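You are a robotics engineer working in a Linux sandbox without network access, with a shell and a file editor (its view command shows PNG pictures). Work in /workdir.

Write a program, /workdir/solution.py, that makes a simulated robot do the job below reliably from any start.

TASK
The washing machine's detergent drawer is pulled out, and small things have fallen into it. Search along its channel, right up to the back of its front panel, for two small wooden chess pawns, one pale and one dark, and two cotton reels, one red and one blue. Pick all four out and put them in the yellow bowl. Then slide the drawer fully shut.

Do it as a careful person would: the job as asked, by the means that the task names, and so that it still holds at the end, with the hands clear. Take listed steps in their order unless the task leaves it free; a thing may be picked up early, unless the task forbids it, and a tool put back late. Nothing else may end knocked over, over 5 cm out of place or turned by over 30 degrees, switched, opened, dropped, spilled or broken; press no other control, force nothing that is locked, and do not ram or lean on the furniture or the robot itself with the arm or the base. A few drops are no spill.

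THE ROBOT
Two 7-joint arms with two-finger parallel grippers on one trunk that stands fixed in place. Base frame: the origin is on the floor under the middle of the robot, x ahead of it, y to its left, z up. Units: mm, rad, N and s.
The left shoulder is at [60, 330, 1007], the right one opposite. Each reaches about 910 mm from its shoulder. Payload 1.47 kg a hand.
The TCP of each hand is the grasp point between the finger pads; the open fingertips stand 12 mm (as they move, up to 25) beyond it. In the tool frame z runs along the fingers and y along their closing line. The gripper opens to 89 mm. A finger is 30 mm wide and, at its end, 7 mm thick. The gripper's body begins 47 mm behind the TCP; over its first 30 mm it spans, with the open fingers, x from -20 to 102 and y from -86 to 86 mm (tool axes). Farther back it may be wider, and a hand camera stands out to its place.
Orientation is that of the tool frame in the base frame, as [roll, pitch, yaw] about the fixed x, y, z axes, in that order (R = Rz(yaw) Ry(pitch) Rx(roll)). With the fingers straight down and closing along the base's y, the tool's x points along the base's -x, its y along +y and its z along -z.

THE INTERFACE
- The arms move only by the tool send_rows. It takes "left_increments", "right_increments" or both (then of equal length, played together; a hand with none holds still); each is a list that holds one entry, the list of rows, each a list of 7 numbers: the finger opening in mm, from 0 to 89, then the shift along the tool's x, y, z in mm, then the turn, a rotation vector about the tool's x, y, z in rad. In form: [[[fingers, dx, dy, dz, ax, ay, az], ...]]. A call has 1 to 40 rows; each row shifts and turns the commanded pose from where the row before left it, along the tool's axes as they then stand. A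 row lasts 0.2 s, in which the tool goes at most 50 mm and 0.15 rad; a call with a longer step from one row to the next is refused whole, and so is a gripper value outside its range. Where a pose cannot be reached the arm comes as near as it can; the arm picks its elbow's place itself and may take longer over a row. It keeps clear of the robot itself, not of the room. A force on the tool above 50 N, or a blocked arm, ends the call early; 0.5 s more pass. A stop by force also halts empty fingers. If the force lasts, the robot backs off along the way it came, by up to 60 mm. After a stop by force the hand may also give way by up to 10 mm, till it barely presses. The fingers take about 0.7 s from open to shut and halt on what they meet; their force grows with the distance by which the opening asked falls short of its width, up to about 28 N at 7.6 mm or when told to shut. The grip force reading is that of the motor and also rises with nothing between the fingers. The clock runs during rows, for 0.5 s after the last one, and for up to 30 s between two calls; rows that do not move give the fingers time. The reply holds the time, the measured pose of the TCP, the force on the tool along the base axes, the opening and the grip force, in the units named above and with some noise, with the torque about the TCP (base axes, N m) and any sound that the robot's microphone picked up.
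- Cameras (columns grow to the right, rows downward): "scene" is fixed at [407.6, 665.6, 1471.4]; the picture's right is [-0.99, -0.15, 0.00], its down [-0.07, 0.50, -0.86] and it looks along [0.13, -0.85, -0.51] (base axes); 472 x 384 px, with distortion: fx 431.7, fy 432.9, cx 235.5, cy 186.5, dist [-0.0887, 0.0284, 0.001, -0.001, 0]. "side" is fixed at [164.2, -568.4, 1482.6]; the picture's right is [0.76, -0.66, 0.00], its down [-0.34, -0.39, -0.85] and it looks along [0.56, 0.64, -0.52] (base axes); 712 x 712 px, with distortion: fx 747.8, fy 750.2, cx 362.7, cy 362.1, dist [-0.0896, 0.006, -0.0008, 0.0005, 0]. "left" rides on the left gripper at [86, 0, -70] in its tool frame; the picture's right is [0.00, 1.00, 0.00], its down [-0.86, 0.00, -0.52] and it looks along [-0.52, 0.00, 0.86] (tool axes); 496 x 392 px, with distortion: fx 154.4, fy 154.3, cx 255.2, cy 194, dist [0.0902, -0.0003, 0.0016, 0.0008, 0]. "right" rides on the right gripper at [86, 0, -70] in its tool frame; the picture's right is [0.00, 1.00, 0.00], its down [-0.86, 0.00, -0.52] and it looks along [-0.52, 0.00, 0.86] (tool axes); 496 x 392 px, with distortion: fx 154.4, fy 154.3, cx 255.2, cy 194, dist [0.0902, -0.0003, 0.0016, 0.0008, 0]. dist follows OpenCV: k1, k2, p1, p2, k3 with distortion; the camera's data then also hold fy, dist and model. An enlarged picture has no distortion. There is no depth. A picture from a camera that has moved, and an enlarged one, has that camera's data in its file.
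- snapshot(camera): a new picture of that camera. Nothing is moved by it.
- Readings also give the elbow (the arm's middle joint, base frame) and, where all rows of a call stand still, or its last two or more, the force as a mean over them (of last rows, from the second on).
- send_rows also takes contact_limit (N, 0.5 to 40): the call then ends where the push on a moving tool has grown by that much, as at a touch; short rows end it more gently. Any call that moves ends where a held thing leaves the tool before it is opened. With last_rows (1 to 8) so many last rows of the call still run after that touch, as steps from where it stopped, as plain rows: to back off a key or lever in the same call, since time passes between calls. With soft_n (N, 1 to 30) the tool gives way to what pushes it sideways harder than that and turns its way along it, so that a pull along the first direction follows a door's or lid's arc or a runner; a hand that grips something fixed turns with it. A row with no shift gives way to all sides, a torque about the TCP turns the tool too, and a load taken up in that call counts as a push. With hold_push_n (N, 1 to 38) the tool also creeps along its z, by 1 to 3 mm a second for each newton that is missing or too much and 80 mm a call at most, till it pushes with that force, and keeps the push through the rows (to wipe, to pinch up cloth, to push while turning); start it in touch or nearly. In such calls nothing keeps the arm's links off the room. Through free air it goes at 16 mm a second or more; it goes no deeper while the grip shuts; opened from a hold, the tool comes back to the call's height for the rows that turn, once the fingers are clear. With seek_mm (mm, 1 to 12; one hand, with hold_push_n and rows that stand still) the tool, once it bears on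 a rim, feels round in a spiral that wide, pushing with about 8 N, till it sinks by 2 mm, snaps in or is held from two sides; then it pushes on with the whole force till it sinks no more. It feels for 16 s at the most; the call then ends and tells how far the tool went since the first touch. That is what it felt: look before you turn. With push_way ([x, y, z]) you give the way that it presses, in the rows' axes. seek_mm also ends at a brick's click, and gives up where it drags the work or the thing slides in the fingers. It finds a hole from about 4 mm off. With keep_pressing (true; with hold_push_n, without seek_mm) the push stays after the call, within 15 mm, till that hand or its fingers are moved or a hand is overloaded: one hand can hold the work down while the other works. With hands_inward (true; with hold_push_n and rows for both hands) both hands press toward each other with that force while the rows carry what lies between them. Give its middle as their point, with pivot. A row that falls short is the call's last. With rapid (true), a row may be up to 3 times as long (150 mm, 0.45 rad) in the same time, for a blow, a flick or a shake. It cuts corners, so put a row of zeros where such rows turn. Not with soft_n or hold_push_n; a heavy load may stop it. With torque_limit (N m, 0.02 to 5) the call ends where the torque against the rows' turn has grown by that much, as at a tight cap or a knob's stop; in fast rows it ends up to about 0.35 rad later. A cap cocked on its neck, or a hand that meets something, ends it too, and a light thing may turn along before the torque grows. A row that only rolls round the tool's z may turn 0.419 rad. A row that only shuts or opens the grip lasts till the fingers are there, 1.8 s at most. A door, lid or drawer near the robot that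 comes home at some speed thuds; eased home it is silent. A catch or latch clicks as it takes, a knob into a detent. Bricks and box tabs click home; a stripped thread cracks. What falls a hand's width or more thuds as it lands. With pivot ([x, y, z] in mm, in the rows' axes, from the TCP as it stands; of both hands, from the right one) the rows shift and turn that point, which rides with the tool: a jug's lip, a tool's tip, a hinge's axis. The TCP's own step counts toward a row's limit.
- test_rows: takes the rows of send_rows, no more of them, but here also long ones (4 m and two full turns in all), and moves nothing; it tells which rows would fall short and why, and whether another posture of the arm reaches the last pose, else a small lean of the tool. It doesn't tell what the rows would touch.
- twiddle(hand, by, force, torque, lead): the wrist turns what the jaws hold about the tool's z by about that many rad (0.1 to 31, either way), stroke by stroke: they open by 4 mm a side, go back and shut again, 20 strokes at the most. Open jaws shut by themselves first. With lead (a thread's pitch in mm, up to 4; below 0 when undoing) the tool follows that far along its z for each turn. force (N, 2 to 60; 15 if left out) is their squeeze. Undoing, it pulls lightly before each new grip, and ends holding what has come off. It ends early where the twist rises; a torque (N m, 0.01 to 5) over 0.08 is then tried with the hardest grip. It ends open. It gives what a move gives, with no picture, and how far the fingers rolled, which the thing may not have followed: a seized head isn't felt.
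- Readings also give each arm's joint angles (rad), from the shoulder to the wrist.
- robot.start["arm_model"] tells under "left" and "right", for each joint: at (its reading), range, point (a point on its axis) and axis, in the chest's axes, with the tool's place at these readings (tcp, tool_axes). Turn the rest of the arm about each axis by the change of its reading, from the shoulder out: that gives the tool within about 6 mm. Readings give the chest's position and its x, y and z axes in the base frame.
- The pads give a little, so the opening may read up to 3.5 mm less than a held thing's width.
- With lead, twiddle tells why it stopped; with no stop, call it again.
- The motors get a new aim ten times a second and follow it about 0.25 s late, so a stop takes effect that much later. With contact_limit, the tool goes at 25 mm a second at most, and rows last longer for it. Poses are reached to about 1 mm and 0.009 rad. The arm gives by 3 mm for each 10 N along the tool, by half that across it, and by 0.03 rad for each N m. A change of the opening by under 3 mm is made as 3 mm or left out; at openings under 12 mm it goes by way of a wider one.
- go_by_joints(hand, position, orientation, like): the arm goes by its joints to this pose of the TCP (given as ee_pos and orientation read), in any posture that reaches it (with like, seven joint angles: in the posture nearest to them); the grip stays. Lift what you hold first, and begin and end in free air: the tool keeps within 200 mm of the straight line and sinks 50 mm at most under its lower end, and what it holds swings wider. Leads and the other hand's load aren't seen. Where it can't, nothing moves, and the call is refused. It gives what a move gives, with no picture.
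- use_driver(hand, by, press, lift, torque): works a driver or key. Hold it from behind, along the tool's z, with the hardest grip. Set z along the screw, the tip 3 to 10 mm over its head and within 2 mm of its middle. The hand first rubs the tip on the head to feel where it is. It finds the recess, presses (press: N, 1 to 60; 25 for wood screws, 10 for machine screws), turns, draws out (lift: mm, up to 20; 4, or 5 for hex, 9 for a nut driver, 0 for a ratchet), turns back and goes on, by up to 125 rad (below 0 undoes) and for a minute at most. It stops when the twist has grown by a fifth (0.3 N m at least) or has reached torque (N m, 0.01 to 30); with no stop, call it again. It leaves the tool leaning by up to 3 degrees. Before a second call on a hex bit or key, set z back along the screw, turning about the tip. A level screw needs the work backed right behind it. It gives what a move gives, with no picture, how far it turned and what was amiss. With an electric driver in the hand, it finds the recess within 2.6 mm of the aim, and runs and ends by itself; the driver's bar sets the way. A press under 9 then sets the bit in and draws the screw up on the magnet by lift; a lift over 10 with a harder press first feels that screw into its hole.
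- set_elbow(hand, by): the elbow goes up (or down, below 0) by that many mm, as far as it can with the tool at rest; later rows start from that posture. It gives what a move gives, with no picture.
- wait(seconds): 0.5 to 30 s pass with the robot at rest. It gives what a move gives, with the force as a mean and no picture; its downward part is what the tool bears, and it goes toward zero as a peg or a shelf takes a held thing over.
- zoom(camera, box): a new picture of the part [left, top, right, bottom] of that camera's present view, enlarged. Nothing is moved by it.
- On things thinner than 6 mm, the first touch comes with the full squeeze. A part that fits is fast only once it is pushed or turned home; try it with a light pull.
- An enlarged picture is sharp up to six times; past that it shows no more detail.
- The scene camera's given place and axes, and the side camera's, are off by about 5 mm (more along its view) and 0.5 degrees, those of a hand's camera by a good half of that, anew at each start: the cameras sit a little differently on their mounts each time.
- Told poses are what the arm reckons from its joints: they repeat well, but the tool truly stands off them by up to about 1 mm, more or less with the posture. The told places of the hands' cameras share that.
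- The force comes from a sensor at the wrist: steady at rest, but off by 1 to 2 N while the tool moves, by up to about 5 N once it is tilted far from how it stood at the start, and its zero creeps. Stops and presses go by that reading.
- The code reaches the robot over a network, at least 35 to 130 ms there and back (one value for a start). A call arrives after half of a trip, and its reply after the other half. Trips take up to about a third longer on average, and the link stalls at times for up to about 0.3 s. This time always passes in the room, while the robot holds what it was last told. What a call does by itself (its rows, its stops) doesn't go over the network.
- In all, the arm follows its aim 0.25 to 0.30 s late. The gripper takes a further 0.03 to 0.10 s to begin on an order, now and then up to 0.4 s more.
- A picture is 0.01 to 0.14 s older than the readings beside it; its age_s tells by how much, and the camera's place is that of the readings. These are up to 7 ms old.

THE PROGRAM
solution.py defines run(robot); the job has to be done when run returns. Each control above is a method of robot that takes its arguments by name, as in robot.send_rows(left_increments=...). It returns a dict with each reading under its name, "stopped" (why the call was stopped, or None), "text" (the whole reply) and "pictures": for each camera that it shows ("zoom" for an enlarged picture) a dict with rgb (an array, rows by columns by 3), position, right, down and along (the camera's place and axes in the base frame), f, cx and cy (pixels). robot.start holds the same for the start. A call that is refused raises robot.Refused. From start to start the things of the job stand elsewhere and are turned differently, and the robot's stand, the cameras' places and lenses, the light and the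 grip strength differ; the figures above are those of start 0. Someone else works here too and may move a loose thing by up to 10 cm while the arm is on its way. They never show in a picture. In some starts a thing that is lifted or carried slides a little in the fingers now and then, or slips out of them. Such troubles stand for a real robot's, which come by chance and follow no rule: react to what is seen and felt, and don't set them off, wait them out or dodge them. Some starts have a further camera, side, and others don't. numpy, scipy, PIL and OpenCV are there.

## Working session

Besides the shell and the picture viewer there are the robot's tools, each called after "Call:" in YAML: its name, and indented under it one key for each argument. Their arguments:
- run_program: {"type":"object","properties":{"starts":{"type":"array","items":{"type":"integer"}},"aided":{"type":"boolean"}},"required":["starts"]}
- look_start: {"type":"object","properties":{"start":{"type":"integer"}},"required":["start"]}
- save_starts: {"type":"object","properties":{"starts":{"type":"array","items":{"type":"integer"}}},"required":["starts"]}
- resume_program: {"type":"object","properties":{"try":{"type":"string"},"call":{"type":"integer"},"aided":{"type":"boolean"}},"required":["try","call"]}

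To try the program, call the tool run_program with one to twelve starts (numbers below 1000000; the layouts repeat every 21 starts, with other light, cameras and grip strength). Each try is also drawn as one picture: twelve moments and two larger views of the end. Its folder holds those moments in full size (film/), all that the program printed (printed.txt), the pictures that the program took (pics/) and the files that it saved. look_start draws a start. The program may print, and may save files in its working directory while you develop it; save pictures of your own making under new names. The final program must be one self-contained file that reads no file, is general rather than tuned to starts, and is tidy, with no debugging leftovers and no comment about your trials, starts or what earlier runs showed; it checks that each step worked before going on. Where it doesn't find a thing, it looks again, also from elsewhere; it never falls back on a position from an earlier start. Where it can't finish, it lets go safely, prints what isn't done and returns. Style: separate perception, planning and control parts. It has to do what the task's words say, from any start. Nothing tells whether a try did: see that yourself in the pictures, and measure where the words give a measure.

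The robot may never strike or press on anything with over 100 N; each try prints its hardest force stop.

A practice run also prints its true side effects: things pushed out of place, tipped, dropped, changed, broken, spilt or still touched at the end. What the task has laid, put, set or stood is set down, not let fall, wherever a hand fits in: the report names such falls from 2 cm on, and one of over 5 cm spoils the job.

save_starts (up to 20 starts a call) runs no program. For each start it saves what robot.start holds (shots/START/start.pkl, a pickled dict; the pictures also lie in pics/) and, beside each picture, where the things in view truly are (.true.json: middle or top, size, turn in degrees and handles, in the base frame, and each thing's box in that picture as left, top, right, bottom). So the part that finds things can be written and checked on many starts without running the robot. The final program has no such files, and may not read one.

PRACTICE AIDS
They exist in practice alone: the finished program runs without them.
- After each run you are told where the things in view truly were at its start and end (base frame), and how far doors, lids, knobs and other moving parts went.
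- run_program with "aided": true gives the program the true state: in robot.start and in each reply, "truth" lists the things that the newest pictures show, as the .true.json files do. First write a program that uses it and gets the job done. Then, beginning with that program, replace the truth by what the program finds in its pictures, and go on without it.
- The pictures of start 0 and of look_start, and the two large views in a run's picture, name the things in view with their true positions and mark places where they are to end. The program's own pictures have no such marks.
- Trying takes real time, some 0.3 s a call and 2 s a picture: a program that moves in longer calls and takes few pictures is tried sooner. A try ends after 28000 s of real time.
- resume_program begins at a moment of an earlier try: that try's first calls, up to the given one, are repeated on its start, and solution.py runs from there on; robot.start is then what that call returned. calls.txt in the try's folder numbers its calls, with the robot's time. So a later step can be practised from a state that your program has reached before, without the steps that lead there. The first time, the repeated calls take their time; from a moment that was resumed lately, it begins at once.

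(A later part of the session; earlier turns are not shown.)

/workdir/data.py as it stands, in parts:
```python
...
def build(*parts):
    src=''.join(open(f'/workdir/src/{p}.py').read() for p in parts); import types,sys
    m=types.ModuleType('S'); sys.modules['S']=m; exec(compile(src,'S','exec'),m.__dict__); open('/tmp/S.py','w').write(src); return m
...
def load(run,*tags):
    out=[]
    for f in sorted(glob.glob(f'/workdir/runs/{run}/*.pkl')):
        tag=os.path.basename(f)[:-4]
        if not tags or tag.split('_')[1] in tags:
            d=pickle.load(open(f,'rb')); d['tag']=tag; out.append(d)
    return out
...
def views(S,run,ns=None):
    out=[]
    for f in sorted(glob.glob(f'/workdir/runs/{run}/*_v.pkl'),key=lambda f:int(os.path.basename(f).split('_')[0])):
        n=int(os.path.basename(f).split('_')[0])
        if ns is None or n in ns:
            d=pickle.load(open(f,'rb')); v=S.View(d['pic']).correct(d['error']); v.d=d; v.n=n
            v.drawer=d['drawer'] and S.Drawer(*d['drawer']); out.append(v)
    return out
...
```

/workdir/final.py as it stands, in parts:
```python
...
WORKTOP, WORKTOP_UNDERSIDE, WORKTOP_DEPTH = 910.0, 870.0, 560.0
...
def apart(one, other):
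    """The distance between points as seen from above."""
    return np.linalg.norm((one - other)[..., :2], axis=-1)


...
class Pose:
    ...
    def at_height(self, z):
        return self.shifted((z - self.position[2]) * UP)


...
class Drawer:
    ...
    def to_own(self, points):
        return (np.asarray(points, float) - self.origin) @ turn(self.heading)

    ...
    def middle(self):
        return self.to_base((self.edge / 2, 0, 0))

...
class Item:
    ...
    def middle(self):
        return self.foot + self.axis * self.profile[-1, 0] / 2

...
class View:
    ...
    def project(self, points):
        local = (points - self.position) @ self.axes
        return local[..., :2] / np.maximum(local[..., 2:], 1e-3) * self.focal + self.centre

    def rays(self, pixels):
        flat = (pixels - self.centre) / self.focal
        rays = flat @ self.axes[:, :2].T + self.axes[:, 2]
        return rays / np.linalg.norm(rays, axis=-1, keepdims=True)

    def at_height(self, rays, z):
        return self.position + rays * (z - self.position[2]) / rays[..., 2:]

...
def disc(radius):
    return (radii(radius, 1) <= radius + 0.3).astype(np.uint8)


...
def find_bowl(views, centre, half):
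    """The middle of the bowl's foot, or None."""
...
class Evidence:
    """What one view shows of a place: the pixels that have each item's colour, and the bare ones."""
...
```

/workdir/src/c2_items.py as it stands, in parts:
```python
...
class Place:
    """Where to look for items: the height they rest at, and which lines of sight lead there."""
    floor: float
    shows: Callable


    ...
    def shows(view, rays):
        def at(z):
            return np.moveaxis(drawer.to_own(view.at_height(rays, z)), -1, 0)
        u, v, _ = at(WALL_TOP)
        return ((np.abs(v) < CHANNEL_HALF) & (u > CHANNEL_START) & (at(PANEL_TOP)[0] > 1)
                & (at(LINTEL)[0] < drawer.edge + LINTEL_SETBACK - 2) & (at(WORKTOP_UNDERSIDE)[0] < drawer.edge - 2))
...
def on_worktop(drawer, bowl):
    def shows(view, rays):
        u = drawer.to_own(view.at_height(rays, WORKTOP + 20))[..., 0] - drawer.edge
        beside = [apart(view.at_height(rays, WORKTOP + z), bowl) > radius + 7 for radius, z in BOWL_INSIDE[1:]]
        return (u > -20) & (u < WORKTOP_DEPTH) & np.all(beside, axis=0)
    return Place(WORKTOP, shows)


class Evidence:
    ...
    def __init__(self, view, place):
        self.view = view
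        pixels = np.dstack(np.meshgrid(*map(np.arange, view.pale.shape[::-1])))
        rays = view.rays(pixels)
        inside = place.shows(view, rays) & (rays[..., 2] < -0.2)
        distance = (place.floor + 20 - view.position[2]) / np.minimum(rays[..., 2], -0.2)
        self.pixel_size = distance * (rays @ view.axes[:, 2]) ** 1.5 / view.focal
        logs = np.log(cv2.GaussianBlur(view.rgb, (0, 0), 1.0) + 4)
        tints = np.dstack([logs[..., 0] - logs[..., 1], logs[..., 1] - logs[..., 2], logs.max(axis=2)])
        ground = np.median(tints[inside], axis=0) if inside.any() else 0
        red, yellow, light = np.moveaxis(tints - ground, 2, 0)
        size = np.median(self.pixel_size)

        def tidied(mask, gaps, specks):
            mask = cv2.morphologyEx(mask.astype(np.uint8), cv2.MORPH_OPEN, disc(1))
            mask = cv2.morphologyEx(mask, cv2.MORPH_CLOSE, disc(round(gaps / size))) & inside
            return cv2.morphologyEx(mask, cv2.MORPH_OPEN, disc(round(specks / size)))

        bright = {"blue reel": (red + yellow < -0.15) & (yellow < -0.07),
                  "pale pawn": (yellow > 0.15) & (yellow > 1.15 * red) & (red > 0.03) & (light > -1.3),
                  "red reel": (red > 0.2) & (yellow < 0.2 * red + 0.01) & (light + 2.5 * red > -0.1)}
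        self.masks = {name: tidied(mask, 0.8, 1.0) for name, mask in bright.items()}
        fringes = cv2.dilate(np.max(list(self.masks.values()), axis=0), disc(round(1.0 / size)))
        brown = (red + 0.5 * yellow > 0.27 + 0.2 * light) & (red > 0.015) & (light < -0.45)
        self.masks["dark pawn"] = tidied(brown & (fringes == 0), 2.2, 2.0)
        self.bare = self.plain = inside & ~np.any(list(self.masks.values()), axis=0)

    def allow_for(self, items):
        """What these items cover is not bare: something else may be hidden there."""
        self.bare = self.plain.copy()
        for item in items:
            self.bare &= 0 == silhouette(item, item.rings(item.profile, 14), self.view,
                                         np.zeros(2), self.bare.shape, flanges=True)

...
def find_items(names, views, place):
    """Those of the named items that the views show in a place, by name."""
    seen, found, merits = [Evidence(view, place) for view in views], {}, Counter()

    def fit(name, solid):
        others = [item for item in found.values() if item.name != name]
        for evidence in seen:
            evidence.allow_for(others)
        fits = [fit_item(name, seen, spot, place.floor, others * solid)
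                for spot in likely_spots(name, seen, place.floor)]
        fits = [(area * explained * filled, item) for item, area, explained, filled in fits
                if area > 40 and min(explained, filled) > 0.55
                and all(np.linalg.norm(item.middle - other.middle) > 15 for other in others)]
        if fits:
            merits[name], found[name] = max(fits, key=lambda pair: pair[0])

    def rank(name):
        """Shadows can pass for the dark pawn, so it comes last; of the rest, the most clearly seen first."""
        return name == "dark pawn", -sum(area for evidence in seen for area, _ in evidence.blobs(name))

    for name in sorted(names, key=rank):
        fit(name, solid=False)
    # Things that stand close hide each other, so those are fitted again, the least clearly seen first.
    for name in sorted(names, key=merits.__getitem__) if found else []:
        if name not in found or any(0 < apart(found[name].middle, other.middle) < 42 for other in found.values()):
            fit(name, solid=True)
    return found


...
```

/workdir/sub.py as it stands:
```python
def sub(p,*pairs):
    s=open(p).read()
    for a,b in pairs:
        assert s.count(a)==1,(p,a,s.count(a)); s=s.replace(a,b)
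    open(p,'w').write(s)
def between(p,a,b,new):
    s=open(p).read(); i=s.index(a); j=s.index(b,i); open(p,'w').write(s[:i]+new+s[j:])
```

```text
...........................................................................................................................................................................................................................................................................................................................................................................................................................................................................................................................................................................................................................................................................................................................................................................................................................................................................................................................................................................................................................................................................................................................................................................................................................................................................................................................................................................................................................................................................................................................................................................................................................................................................................................................................................................................................................................................................................................................................................................................................................................................................................................................................................................................................................................................................................................................................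........................................................................................................................................................................................................................................................

start 37: the program ran to its end; ended at 676 s after 677 calls; force stops 0; side effects: none; picture: runs/036_start37/film.png
truly, at the start (base frame, mm): chess pawn middle [345.0, 116.0, 780.0], turned -84.0 degrees; cereal bowl middle [856.0, 76.0, 940.0], turned -173.0 degrees; chess pawn middle [339.0, 165.0, 780.0], turned -84.0 degrees; cotton reel middle [388.0, 116.0, 784.0], turned -84.0 degrees; cotton reel middle [381.0, 175.0, 784.0], turned -84.0 degrees; detergent drawer middle [341.0, 143.0, 780.0], slid to 130.0 (shut 0.0, open 130.0); washing machine delay button middle [441.0, -38.0, 752.0], slid to -0.0 (shut 0.0, open 2.0); washing machine speed button middle [448.0, -102.0, 752.0], slid to -0.0 (shut 0.0, open 2.0); washing machine start button middle [455.0, -167.0, 752.0], slid to -0.0 (shut 0.0, open 2.0); washing machine programme dial middle [461.0, -279.0, 776.0], turned to 0.0 degrees (shut 0.0, open 315.0)
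truly, at the end (base frame, mm): chess pawn middle [869.0, 58.0, 937.0], turned -119.0 degrees; cereal bowl middle [855.0, 76.0, 940.0], turned -172.0 degrees; chess pawn middle [844.0, 53.0, 937.0], turned -116.0 degrees; cotton reel middle [879.0, 92.0, 939.0], turned -106.0 degrees; cotton reel middle [836.0, 88.0, 945.0], turned -52.0 degrees; detergent drawer middle [341.0, 143.0, 780.0], slid to 130.0 (shut 0.0, open 130.0); reed sticks box middle [996.0, 157.0, 1216.0], turned -84.0 degrees; spiky plant middle [1003.0, 261.0, 1211.0], turned -84.0 degrees; plant feed bottle middle [1056.0, 167.0, 1266.0], turned -84.0 degrees; laundry capsule middle [546.0, -453.0, 944.0], turned -84.0 degrees; laundry capsule middle [551.0, -503.0, 944.0], turned -84.0 degrees; laundry capsule middle [546.0, -453.0, 924.0], turned -84.0 degrees
truly, parts that move: detergent drawer slides from 0 (shut) to 130 (open) mm: 130 at the start, 130 to 130 on the way, 130 at the end; washing machine delay button slides from 0 (shut) to 2 (open) mm: -0 at the start, -0 to -0 on the way, -0 at the end; washing machine speed button slides from 0 (shut) to 2 (open) mm: -0 at the start, -0 to -0 on the way, -0 at the end; washing machine start button slides from 0 (shut) to 2 (open) mm: -0 at the start, -0 to -0 on the way, -0 at the end; washing machine programme dial turns from 0 (shut) to 315 (open) degrees: 0 at the start, 0 to 0 on the way, 0 at the end; kitchen tap lever turns from 0 (shut) to 28 (open) degrees: -0 at the start, -0 to -0 on the way, -0 at the end; tap spout turns from 0 (shut) to 85 (open) degrees: 0 at the start, 0 to 0 on the way, 0 at the end; washer door turns from 0 (shut) to 125 (open) degrees: 0 at the start, 0 to 0 on the way, 0 at the end
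................................................................................................................................................................................................................................................................................................................................................................................................................................................................................................................................................................................................................................................................................................................................................................................................................................................................................................................................................................................................................................................................................................................................................................................................................................................................................................................................................................................................................................................................................................................................................................................................................................................................................................................................................................................................................................................................................................................................................................................................................................................................................................................................................................................................................................................................................................................................................................................................................................................................................................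...................................................................................................
```

```bash
cd /workdir && for d in runs/036_*; do echo "== $d"; grep -E 'SET|GONE|NO GRASP|FAILED|CRASH|Stopped|BLOCKED|STOP' $d/printed.txt | grep -v 'SET None' | cut -c1-70 | sed 's/^\[[0-9]*\] *//' | tr '\n' ';'; echo; done
```

```text
== runs/036_start1050
SET dark pawn ([259, 25, 930], 0);SET dark pawn ([179, 16, 920], 101);SET pale pawn ([299, 26, 920], 101);PICK FAILED pale pawn h7 p17 c4.0 w18.0 b11.0 27.5;SET blue reel ([221, 23, 925], 90);SET red reel ([252, 1, 925], 90);
== runs/036_start10509
SET dark pawn ([312, -58, 920], 101);SET dark pawn ([321, -32, 920], 101);PICK FAILED pale pawn h0 p15 c4.0 w18.0 b10.8 27.9;SET pale pawn ([302, 59, 930], 0);SET pale pawn ([205, 25, 920], 101);SET pale pawn ([250, -19, 920], 101);SET blue reel ([281, -19, 925], 90);SET red reel ([212, 37, 925], 90);
== runs/036_start11560
SET pale pawn ([204, -61, 920], 101);SET pale pawn ([247, -125, 930], 0);STOP stopped in row 9 (left hand): the arm was blocked (forear;BLOCKED [ 0.1 -2.7 37.3] [-0.7  0.4  0. ];PICK FAILED pale pawn h-44 p13 c4.0 w18.0 b11.8 28.2;SET red reel ([300, -102, 925], 90);NO GRASP 0 95;SET blue reel ([320, -106, 925], 90);PICK FAILED blue reel h-71 p29 c3.0 w29.0 b4.2 35.8;SET dark pawn ([257, -164, 930], 0);NO GRASP 23 96;
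== runs/036_start2101
SET pale pawn ([223, -91, 920], 101);SET pale pawn ([480, 11, 920], 101);BLOCKED [ 0.2 -0.1 47.9] [0.  0.4 1. ];PICK FAILED pale pawn h-6 p23 c4.0 w26.0 b7.9 36.0;SET red reel ([232, -3, 925], 90);SET blue reel ([477, 53, 925], 90);NO GRASP 4 108;SET dark pawn ([497, 5, 920], 101);NO GRASP 0 82;
== runs/036_start3152
SET dark pawn ([329, -14, 930], 0);NO GRASP 0 76;SET pale pawn ([300, 72, 930], 0);SET pale pawn ([292, 64, 930], 0);SET pale pawn ([306, -40, 930], 0);BLOCKED [-0.  -0.3  7.1] [-0.1  0.2  1.2];PICK FAILED pale pawn h-9 p13 c4.0 w18.0 b11.4 28.0;SET red reel ([312, 125, 925], 90);STOP stopped in row 12 (left hand): the held thing left the to;SET blue reel ([257, -23, 934], 0);
== runs/036_start36
SET dark pawn ([341, -1, 930], 0);STOP stopped in row 11 (left hand): the held thing left the to;SET dark pawn ([471, 13, 920], 101);SET pale pawn ([307, 18, 930], 0);SET pale pawn ([186, -54, 920], 101);SET pale pawn ([507, 54, 920], 101);NO GRASP 0 85;SET blue reel ([368, 123, 926], 93);SET red reel ([176, -218, 925], 90);
== runs/036_start37
SET pale pawn ([301, -42, 930], 0);SET pale pawn ([351, -38, 930], 0);SET pale pawn ([412, -97, 930], 0);SET dark pawn ([323, 62, 920], 101);SET dark pawn ([213, -59, 930], 0);SET red reel ([303, -37, 925], 90);SET blue reel ([359, -44, 925], 90);
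== runs/036_start6305
SET pale pawn ([227, -73, 920], 101);SET pale pawn [];GONE pale pawn;SET dark pawn [];GONE dark pawn;SET blue reel ([230, 41, 937], 105);NO GRASP 0 79;SET red reel ([223, 61, 938], 109);NO GRASP 0 85;
== runs/036_start7356
SET dark pawn ([376, -16, 930], 0);SET dark pawn ([367, -17, 920], 101);SET pale pawn ([266, 18, 930], 0);SET pale pawn ([240, 46, 920], 101);SET pale pawn ([275, -14, 920], 101);SET blue reel ([125, -4, 924], 87);SET red reel ([156, 128, 925], 90);
== runs/036_start8407
SET dark pawn ([318, -71, 930], 0);SET dark pawn ([148, -70, 920], 101);SET pale pawn ([264, -93, 930], 0);SET pale pawn ([186, -18, 920], 101);SET pale pawn ([144, -29, 930], 0);SET blue reel ([321, -87, 925], 90);SET red reel ([302, -139, 925], 90);
```

```bash
cd /workdir && grep -h "STOP.*blocked" -B3 -A3 runs/036_start11560/printed.txt | cut -c1-200; nproc; python - <<'E'
from sub import *
p='src/c2_items.py'
sub(p,('''    """Where to look for items: the height they rest at, and which lines of sight lead there."""
    floor: float
    shows: Callable
''','''    """Where to look for items: the height they rest at, which lines of sight lead there, and whether it mirrors."""
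    floor: float
    shows: Callable
    shiny: bool = False
'''),
('''        return (u > -20) & (u < WORKTOP_DEPTH) & np.all(beside, axis=0)
    return Place(WORKTOP, shows)
''','''        right, down, along = np.moveaxis(rays @ view.axes, -1, 0)
        past_hand = down < 0.05 * along + 0.7 * np.maximum(np.abs(right) - 0.18 * along, 0)
        return (u > -20) & (u < WORKTOP_DEPTH) & np.all(beside, axis=0) & past_hand
    return Place(WORKTOP, shows, shiny=True)
'''),
('''        rays = view.rays(pixels)
        inside = place.shows(view, rays) & (rays[..., 2] < -0.2)
''','''        self.rays = rays = view.rays(pixels)
        self.inside = inside = place.shows(view, rays) & (rays[..., 2] < -0.2)
'''),
('''    def allow_for(self, items):
''','''    def drop_reflections(self, others, floor):
        """Reflections move with the eye, so keep only the colour that the other views show at the same spot."""
        for name, mask in self.masks.items():
            rows, columns = np.nonzero(mask)
            points = np.array([self.view.at_height(self.rays[rows, columns], floor + z) for z in range(2, 48, 4)])
            ayes = noes = 0
            for other in others:
                x, y = np.moveaxis(np.rint(other.view.project(points)).astype(int) + 1, -1, 0)
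                votes = np.pad(np.where(cv2.dilate(other.coloured[name], disc(2)), 1, -1 * other.inside), 1)
                vote = votes[y.clip(0, len(votes) - 1), x.clip(0, len(votes[0]) - 1)]
                ayes, noes = ayes + (vote > 0), noes + (vote < 0)
            self.masks[name] = mask.copy()
            self.masks[name][rows, columns] = np.any(ayes > 4 * noes, axis=0)
        self.bare = self.plain = self.inside & ~np.any(list(self.masks.values()), axis=0)

    def allow_for(self, items):
'''),
('''        self.bare = self.plain = inside & ~np.any(list(self.masks.values()), axis=0)
''','''        self.coloured = dict(self.masks)
        self.bare = self.plain = inside & ~np.any(list(self.masks.values()), axis=0)
'''),
('''{}, Counter()

    def fit(name, solid):''','''{}, Counter()
    for evidence in seen if place.shiny else []:
        evidence.drop_reflections([other for other in seen if other is not evidence], place.floor)

    def fit(name, solid):'''))
E
cat > t15.py <<'E'
from data import *
import sys,multiprocessing as mp,time
cv2.setNumThreads(1)
S=build('a_head','b_shapes','c1_see','c2_items','d_plan')
def allsets():
    out=[]
    for r in sorted(glob.glob('runs/03[56]_*')):
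        if '6305' in r: continue
        left=[]
        for k,s in enumerate(pickle.load(open(r+'/sets.pkl','rb'))): out.append((os.path.basename(r),k,s))
    return out
def prep(run,s,kind):
    V=views(S,run,s[kind]); W=views(S,run,s['wide'][-3:]); b=S.find_bowl(W,s['bowl'],130)
    return V,S.on_worktop(V[0].drawer,s['bowl'] if b is None else b)
def one(a):
    run,k,s=a; res=[]
    for kind in ('wide','near'):
        if not s[kind]: continue
        V,place=prep(run,s,kind); t=time.time()
        f=S.find_items([s['name']] if s['name'] else S.PROFILES,V,place)
        if not s['name']: res.append('NEG '+str({n:i.middle.round().tolist() for n,i in f.items()}) if f else 'ok')
        elif not f: res.append(kind+' MISS')
        else:
            i=f[s['name']]; e=np.linalg.norm(i.middle-s['true']['centre']); tl=np.degrees(np.arccos(i.axis[2]))
            res.append('ok' if e<(15 if kind=='wide' else 4.5) and (kind=='wide' or abs(tl-s['true']['tilt'])<12) else f'{kind} err {e:.1f} t{tl:.0f}/{s["true"]["tilt"]}')
    return run,k,s['name'],res,s['true'] and round(S.apart(np.array(s['true']['centre']),s['bowl']))
if __name__=='__main__':
    R=mp.Pool(8).map(one,allsets(),1)
    print(len(R),sum(set(r[3])=={'ok'} for r in R))
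    for r in R:
        if set(r[3])!={'ok'}: print(*r)
E
time python t15.py
```

```text
[126] SET pale pawn ([204, -61, 920], 101)
[139] pick pale pawn h-51 p0 c4.0 w26.0 b11.0 25.6
[171] SET pale pawn ([247, -125, 930], 0)
[178]   STOP stopped in row 9 (left hand): the arm was blocked (forearm on something outside); the commanded pose is now the measured one 28.2
[178]   BLOCKED [ 0.1 -2.7 37.3] [-0.7  0.4  0. ]
[179] PICK FAILED pale pawn h-44 p13 c4.0 w18.0 b11.8 28.2
[189]   unwind [0.1, 1.5, 2.6, 1.3, -1.9, 2.6, -0.7] -> [1.1, 0.3, -0.6, 1.4, 0.1, 1.6, -1.4] 
2
73 54
035_start9458 0 None ["NEG {'blue reel': [675.0, -548.0, 932.0]}"] None
035_start9458 3 pale pawn ['wide err 66.2 t101/101', 'near MISS'] 131
035_start9458 4 pale pawn ['wide err 218.9 t101/0', 'ok'] 286
036_start1050 0 None ["NEG {'blue reel': [686.0, -592.0, 934.0]}"] None
036_start1050 3 pale pawn ['wide MISS', 'near MISS'] 63
036_start10509 3 pale pawn ['ok', 'near MISS'] 120
036_start10509 5 pale pawn ['ok', 'near MISS'] 153
036_start11560 0 None ["NEG {'pale pawn': [727.0, 66.0, 920.0], 'blue reel': [1034.0, -205.0, 935.0], 'dark pawn': [1389.0, -287.0, 934.0]}"] None
036_start11560 2 pale pawn ['wide MISS', 'near MISS'] 102
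036_start11560 4 blue reel ['wide err 80.6 t90/90', 'near err 80.7 t90/90'] 88
036_start11560 5 dark pawn ['wide err 71.1 t101/0', 'near err 70.9 t101/0'] 72
036_start2101 2 pale pawn ['wide MISS', 'near MISS'] 90
036_start2101 5 dark pawn ['wide err 104.2 t101/101', 'near MISS'] 64
036_start3152 2 pale pawn ['ok', 'near MISS'] 126
036_start3152 4 pale pawn ['ok', 'near MISS'] 107
036_start3152 6 blue reel ['wide MISS', 'ok'] 197
036_start36 5 pale pawn ['wide MISS', 'near MISS'] 67
036_start37 3 pale pawn ['wide err 59.0 t101/0', 'near MISS'] 122
036_start7356 0 None ["NEG {'dark pawn': [378.0, -151.0, 920.0]}"] None
real	2m48.160s
user	5m24.461s
sys	0m4.478s
```

```bash
cd /workdir && cat > t16.py <<'E'
# t16.py run:k:kind ... crops round the true item with masks
from t15 import *
rows=[]
for a in sys.argv[1:]:
    run,k,kind=a.split(':'); run=os.path.basename(glob.glob(f'runs/03[56]_start{run}')[0]); s=pickle.load(open(f'runs/{run}/sets.pkl','rb'))[int(k)]
    V,place=prep(run,s,kind); seen=[S.Evidence(v,place) for v in V]
    for e in seen: e.drop_reflections([o for o in seen if o is not e],place.floor)
    row=[]
    for e in seen[:3] if kind=='near' else seen[0:9:3]:
        im=e.view.rgb.astype('u1'); m=(im*np.where(e.inside,1,0.4)[...,None]).astype('u1'); m[e.coloured[s['name']]>0]=(255,0,0); m[e.masks[s['name']]>0]=(0,255,0)
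        x,y=e.view.project(np.array(s['true']['centre'])).astype(int); cv2.circle(m,(int(x),int(y)),5,(0,0,255),-1)
        row+=[cv2.resize(i,(280,220),interpolation=cv2.INTER_AREA) for i in (im,m)]
    rows.append(np.hstack(row))
cv2.imwrite('pics/m.png',np.vstack(rows)[...,::-1])
E
python t16.py 9458:3:near 10509:3:near 10509:5:near 3152:2:near 37:3:near 2101:2:near
```

```text
(no output)
```

View /workdir/pics/m.png

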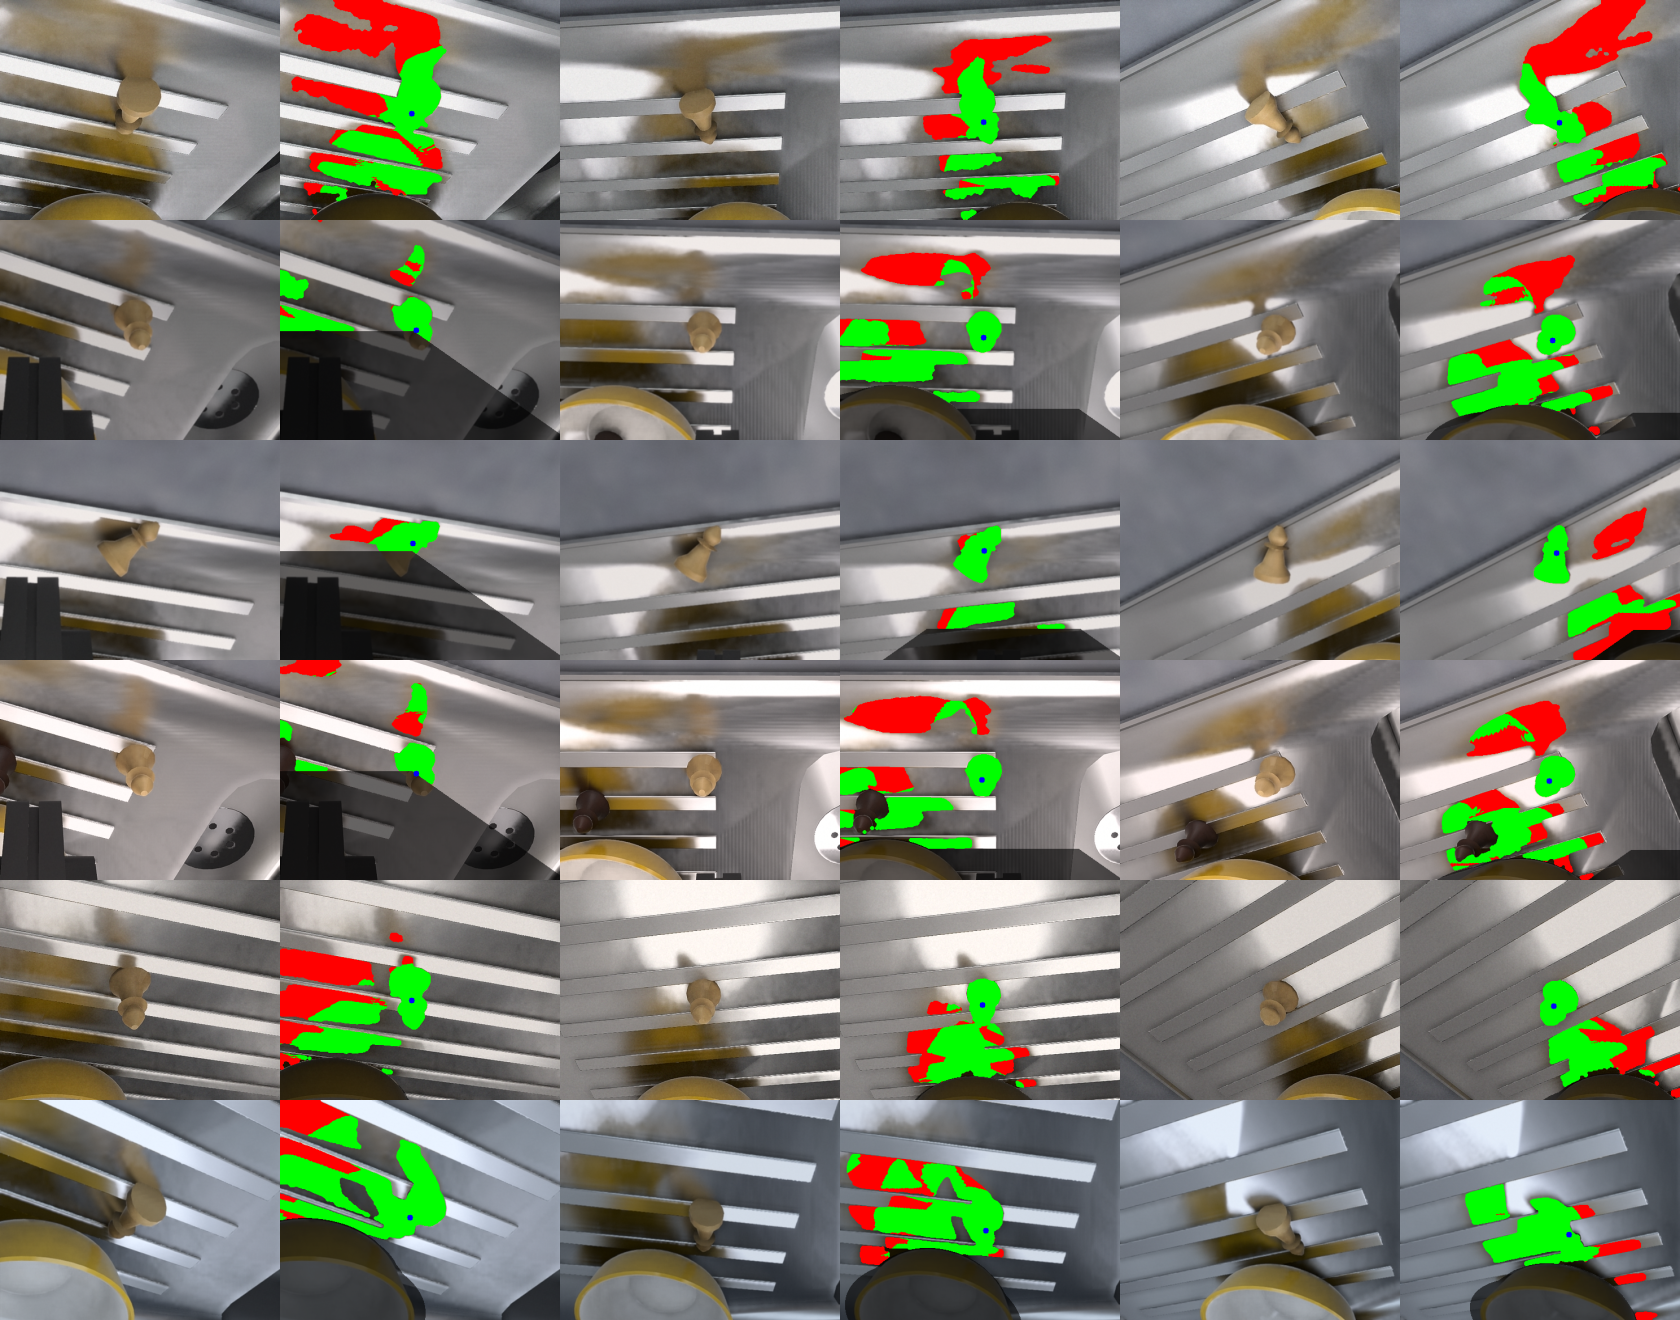

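```bash
cd /workdir && cat > t17.py <<'E'
from t15 import *
P=[];O=[]
for run,k,s in allsets():
    if s['name']!='pale pawn': continue
    V,place=prep(run,s,'near'); seen=[S.Evidence(v,place) for v in V]
    for e in seen: e.drop_reflections([o for o in seen if o is not e],place.floor)
    c=np.array(s['true']['centre']); pp=[];oo=[];gg=[]
    for e in seen:
        logs=np.log(cv2.GaussianBlur(e.view.rgb,(0,0),1.0)+4); t=np.dstack([logs[...,0]-logs[...,1],logs[...,1]-logs[...,2],logs.max(2)]); g=np.median(t[e.inside],0)
        d=np.linalg.norm(np.cross(e.rays,c-e.view.position),axis=2); m=e.masks['pale pawn']>0
        pp.append(t[(d<5)&e.inside]-g); oo.append(t[m&(d>27)&(d<70)]-g); gg.append(g)
    pp=np.vstack(pp); oo=np.vstack(oo); P.append(pp); O.append(oo)
    f=lambda a:' '.join('%.2f..%.2f'%tuple(np.percentile(a[:,i],[8,92])) for i in range(3)) if len(a) else ''
    print(run[9:],k,'g',np.mean(gg,0).round(2),'pawn',f(pp),'| other',f(oo))
P=np.vstack(P);O=np.vstack(O)
ims=[]
for (i,a,b),(j,c,d) in (((1,0,1.6),(0,0,0.5)),((1,0,1.6),(2,-1.5,0.8))):
    im=np.zeros((400,400,3))
    for ch,X in ((1,P),(2,O)):
        h=np.histogram2d(X[:,j],X[:,i],bins=100,range=((c,d),(a,b)))[0][::-1]; im[...,ch]=cv2.resize(np.sqrt(h/h.max())*255,(400,400),interpolation=0)
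    im[:,::50]+=40; ims.append(im)
cv2.imwrite('pics/m.png',np.hstack(ims).clip(0,255))
E
python t17.py
```

```text
9458 2 g [-0.02 -0.05  5.01] pawn 0.16..0.20 0.35..0.43 -0.06..0.29 | other 0.08..0.13 0.16..0.31 -0.16..0.19
9458 3 g [0.   0.   4.95] pawn 0.15..0.19 0.29..0.38 -0.00..0.35 | other 0.08..0.24 0.19..1.46 -1.17..-0.04
9458 4 g [-0.03 -0.06  5.15] pawn 0.16..0.20 0.37..0.41 0.03..0.30 | other 
1050 3 g [0.01 0.03 4.93] pawn 0.18..0.29 0.35..0.64 -0.62..-0.00 | other 0.08..0.20 0.18..1.05 -1.02..-0.01
10509 3 g [ 0.02 -0.    4.79] pawn 0.14..0.18 0.32..0.38 0.01..0.30 | other 0.09..0.23 0.18..1.26 -1.15..0.07
10509 4 g [-0.01 -0.06  4.94] pawn 0.17..0.21 0.37..0.44 -0.06..0.27 | other 0.07..0.08 0.15..0.19 -0.04..0.03
10509 5 g [ 0.01 -0.03  4.86] pawn 0.16..0.21 0.33..0.42 -0.10..0.30 | other 0.08..0.23 0.19..1.03 -0.87..-0.12
11560 1 g [-0.04 -0.04  4.93] pawn 0.18..0.23 0.38..0.44 -0.05..0.31 | other 0.08..0.15 0.16..0.38 -0.05..0.12
11560 2 g [-0.02 -0.01  4.73] pawn 0.18..0.22 0.35..0.42 0.05..0.29 | other 0.11..0.27 0.22..1.64 -1.17..0.03
2101 1 g [-0.08 -0.13  4.92] pawn 0.19..0.21 0.39..0.44 -0.20..0.15 | other 
2101 2 g [-0.05 -0.07  4.82] pawn 0.18..0.24 0.33..0.48 -0.61..0.29 | other 0.09..0.23 0.18..1.56 -1.16..-0.08
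3152 2 g [0.05 0.01 4.94] pawn 0.15..0.19 0.32..0.37 0.03..0.36 | other 0.09..0.23 0.17..1.10 -1.07..0.13
3152 3 g [0.04 0.   5.01] pawn 0.16..0.19 0.32..0.37 0.03..0.30 | other 0.10..0.18 0.16..0.36 -0.01..0.09
3152 4 g [0.05 0.01 5.01] pawn 0.16..0.19 0.33..0.38 -0.18..0.21 | other 0.09..0.25 0.19..1.37 -1.10..-0.15
36 3 g [-0.02 -0.03  5.03] pawn 0.16..0.19 0.31..0.36 -0.23..0.14 | other 
36 4 g [-0.05 -0.08  5.13] pawn 0.18..0.22 0.39..0.46 -0.12..0.21 | other 
36 5 g [-0.02 -0.03  4.91] pawn 0.16..0.28 0.37..0.63 -0.45..0.05 | other 0.10..0.24 0.21..1.47 -1.09..-0.11
37 1 g [0.03 0.02 4.95] pawn 0.16..0.20 0.32..0.38 -0.23..0.15 | other 
37 2 g [0.03 0.02 4.97] pawn 0.16..0.19 0.32..0.38 -0.18..0.10 | other 
37 3 g [0.03 0.02 4.85] pawn 0.17..0.20 0.33..0.39 -0.18..0.14 | other 0.10..0.27 0.22..1.59 -1.24..-0.19
7356 3 g [ 0.01 -0.01  4.95] pawn 0.15..0.19 0.33..0.38 -0.05..0.23 | other 0.08..0.09 0.15..0.16 -0.12..-0.12
7356 4 g [-0.   -0.05  4.98] pawn 0.17..0.19 0.37..0.43 0.07..0.34 | other 0.08..0.09 0.18..0.22 -0.19..-0.12
7356 5 g [ 0.01 -0.01  4.96] pawn 0.16..0.20 0.33..0.39 -0.36..0.17 | other 
8407 3 g [0.   0.   4.88] pawn 0.15..0.20 0.33..0.38 0.03..0.28 | other 0.08..0.20 0.17..0.78 -0.38..-0.06
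8407 4 g [-0.02 -0.04  5.1 ] pawn 0.18..0.21 0.36..0.45 -0.03..0.32 | other 
8407 5 g [-0.02 -0.04  5.15] pawn 0.17..0.20 0.36..0.41 0.08..0.35 | other [ WARN:0@22.186] global loadsave.cpp:1063 imwrite_ Unsupported depth image for selected encoder is fallbacked to CV_8U.
```

View /workdir/pics/m.png

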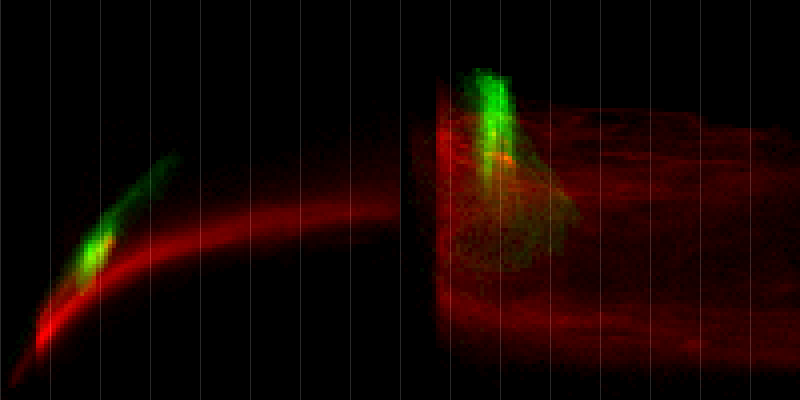

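```bash
cd /workdir && python - <<'E'
from sub import *
p='src/c2_items.py'
sub(p,('''        u = drawer.to_own(view.at_height(rays, WORKTOP + 20))[..., 0] - drawer.edge
''','''        points = view.at_height(rays, WORKTOP + 20)
        u = drawer.to_own(points)[..., 0] - drawer.edge
'''),
('''        past_hand = down < 0.05 * along + 0.7 * np.maximum(np.abs(right) - 0.18 * along, 0)
        return (u > -20) & (u < WORKTOP_DEPTH) & np.all(beside, axis=0) & past_hand
''','''        past_shut_hand = down / along < np.clip(1.5 * np.abs(right / along) - 0.15, 0.07, 0.7)
        return ((u > -20) & (u < WORKTOP_DEPTH) & (apart(points, view.position) < 400)
                & np.all(beside, axis=0) & past_shut_hand)
'''),
('''        self.masks = {name: tidied(''','''        if place.shiny:     # the bowl's mirror image is yellower than the wood
            bright["pale pawn"] &= red > np.maximum(0.41 * yellow, 0.13)
        self.masks = {name: tidied('''))
E
sed -i 's/mp.Pool(8)/mp.Pool(2)/' t15.py; time python t15.py; python t16.py 9458:3:near 1050:3:near 36:5:near 11560:2:near 37:3:near 2101:2:near
```

```text
73 52
035_start9458 0 None ["NEG {'dark pawn': [771.0, 20.0, 920.0]}"] None
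036_start1050 1 dark pawn ['wide err 47.9 t101/0', 'near MISS'] 99
036_start1050 3 pale pawn ['ok', 'near err 18.7 t101/101'] 63
036_start10509 0 None ["NEG {'dark pawn': [615.0, -13.0, 920.0]}"] None
036_start10509 1 dark pawn ['wide MISS', 'near MISS'] 97
036_start10509 2 dark pawn ['ok', 'near MISS'] 78
036_start11560 0 None ["NEG {'dark pawn': [736.0, 65.0, 920.0]}"] None
036_start11560 4 blue reel ['wide err 80.7 t90/90', 'near err 80.7 t90/90'] 88
036_start11560 5 dark pawn ['wide err 70.1 t101/0', 'near err 70.9 t101/0'] 72
036_start2101 5 dark pawn ['wide err 103.6 t101/101', 'near MISS'] 64
036_start3152 0 None ["NEG {'dark pawn': [707.0, 51.0, 920.0]}"] None
036_start3152 1 dark pawn ['ok', 'near err 15.9 t101/0'] 77
036_start3152 6 blue reel ['wide MISS', 'ok'] 197
036_start36 0 None ["NEG {'dark pawn': [820.0, 165.0, 920.0]}"] None
036_start36 1 dark pawn ['wide err 173.6 t101/0', 'ok'] 225
036_start36 2 dark pawn ['wide MISS', 'near MISS'] 95
036_start37 0 None ["NEG {'dark pawn': [802.0, 61.0, 920.0]}"] None
036_start7356 0 None ["NEG {'dark pawn': [737.0, -108.0, 920.0]}"] None
036_start7356 1 dark pawn ['wide err 92.7 t101/0', 'near MISS'] 127
036_start7356 2 dark pawn ['wide err 98.2 t101/101', 'ok'] 136
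036_start8407 0 None ["NEG {'dark pawn': [624.0, 27.0, 930.0]}"] None
real	2m16.247s
user	4m23.794s
sys	0m3.695s
```

View /workdir/pics/m.png

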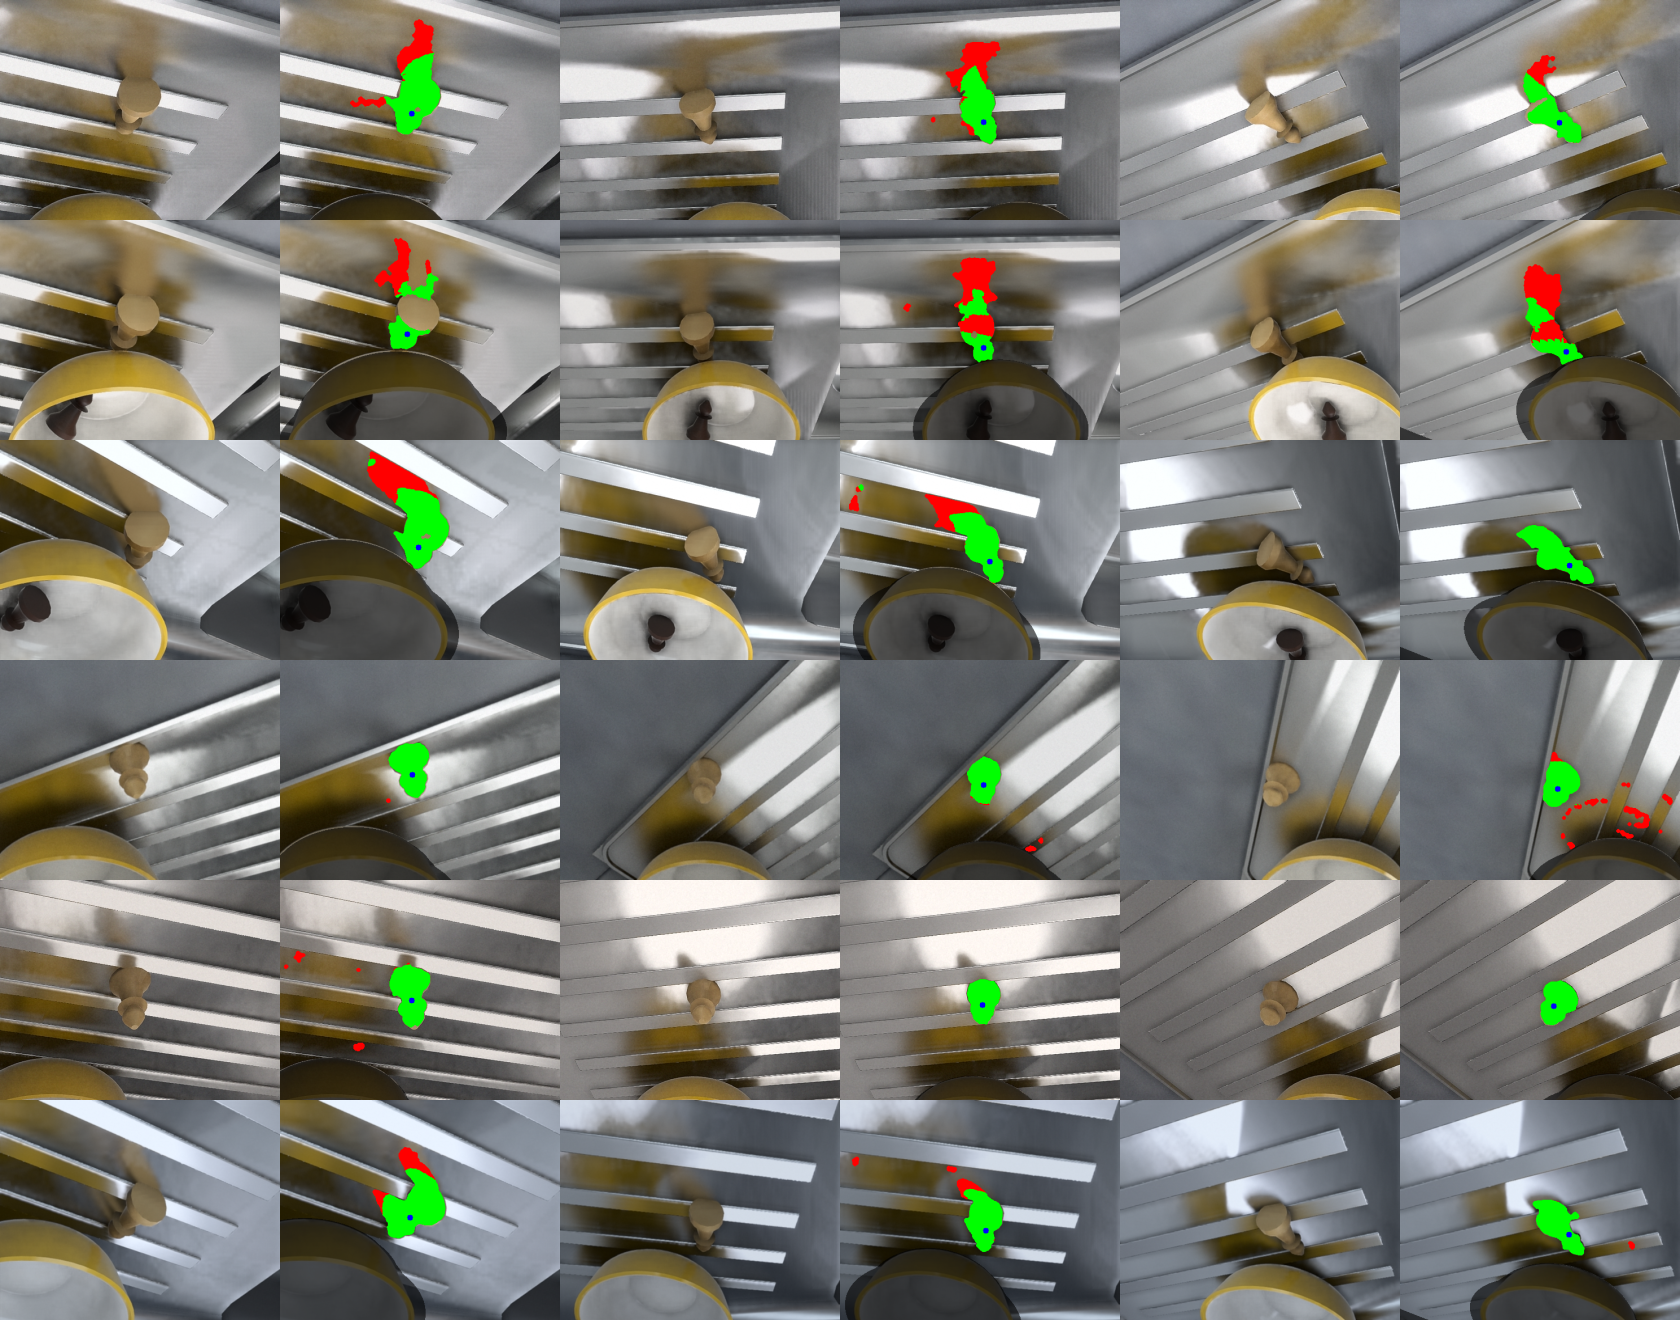

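```bash
cd /workdir && python - <<'E'
from sub import *
p='src/c2_items.py'
sub(p,('''        if place.shiny:     # the bowl's mirror image is yellower than the wood
            bright["pale pawn"] &= red > np.maximum(0.41 * yellow, 0.13)
''','''        brown = (red + 0.5 * yellow > 0.27 + 0.2 * light) & (red > 0.015) & (light < -0.45)
        if place.shiny:     # the bowl's mirror image is yellower than either wood
            bright["pale pawn"] &= red > np.maximum(0.41 * yellow, 0.12)
            brown &= red > 0.8 * yellow
'''),('''        brown = (red + 0.5 * yellow > 0.27 + 0.2 * light) & (red > 0.015) & (light < -0.45)
        self.masks["dark''','''        self.masks["dark'''))
E
time python t15.py; python t16.py 3152:6:wide 11560:4:near 11560:5:near 2101:5:near
```

```text
73 68
036_start1050 3 pale pawn ['ok', 'near err 20.8 t101/101'] 63
036_start11560 4 blue reel ['wide err 80.7 t90/90', 'near err 80.7 t90/90'] 88
036_start11560 5 dark pawn ['wide err 70.1 t101/0', 'near err 70.9 t101/0'] 72
036_start2101 5 dark pawn ['wide err 103.6 t101/101', 'near MISS'] 64
036_start3152 6 blue reel ['wide MISS', 'ok'] 197
real	1m55.612s
user	3m42.526s
sys	0m3.576s
```

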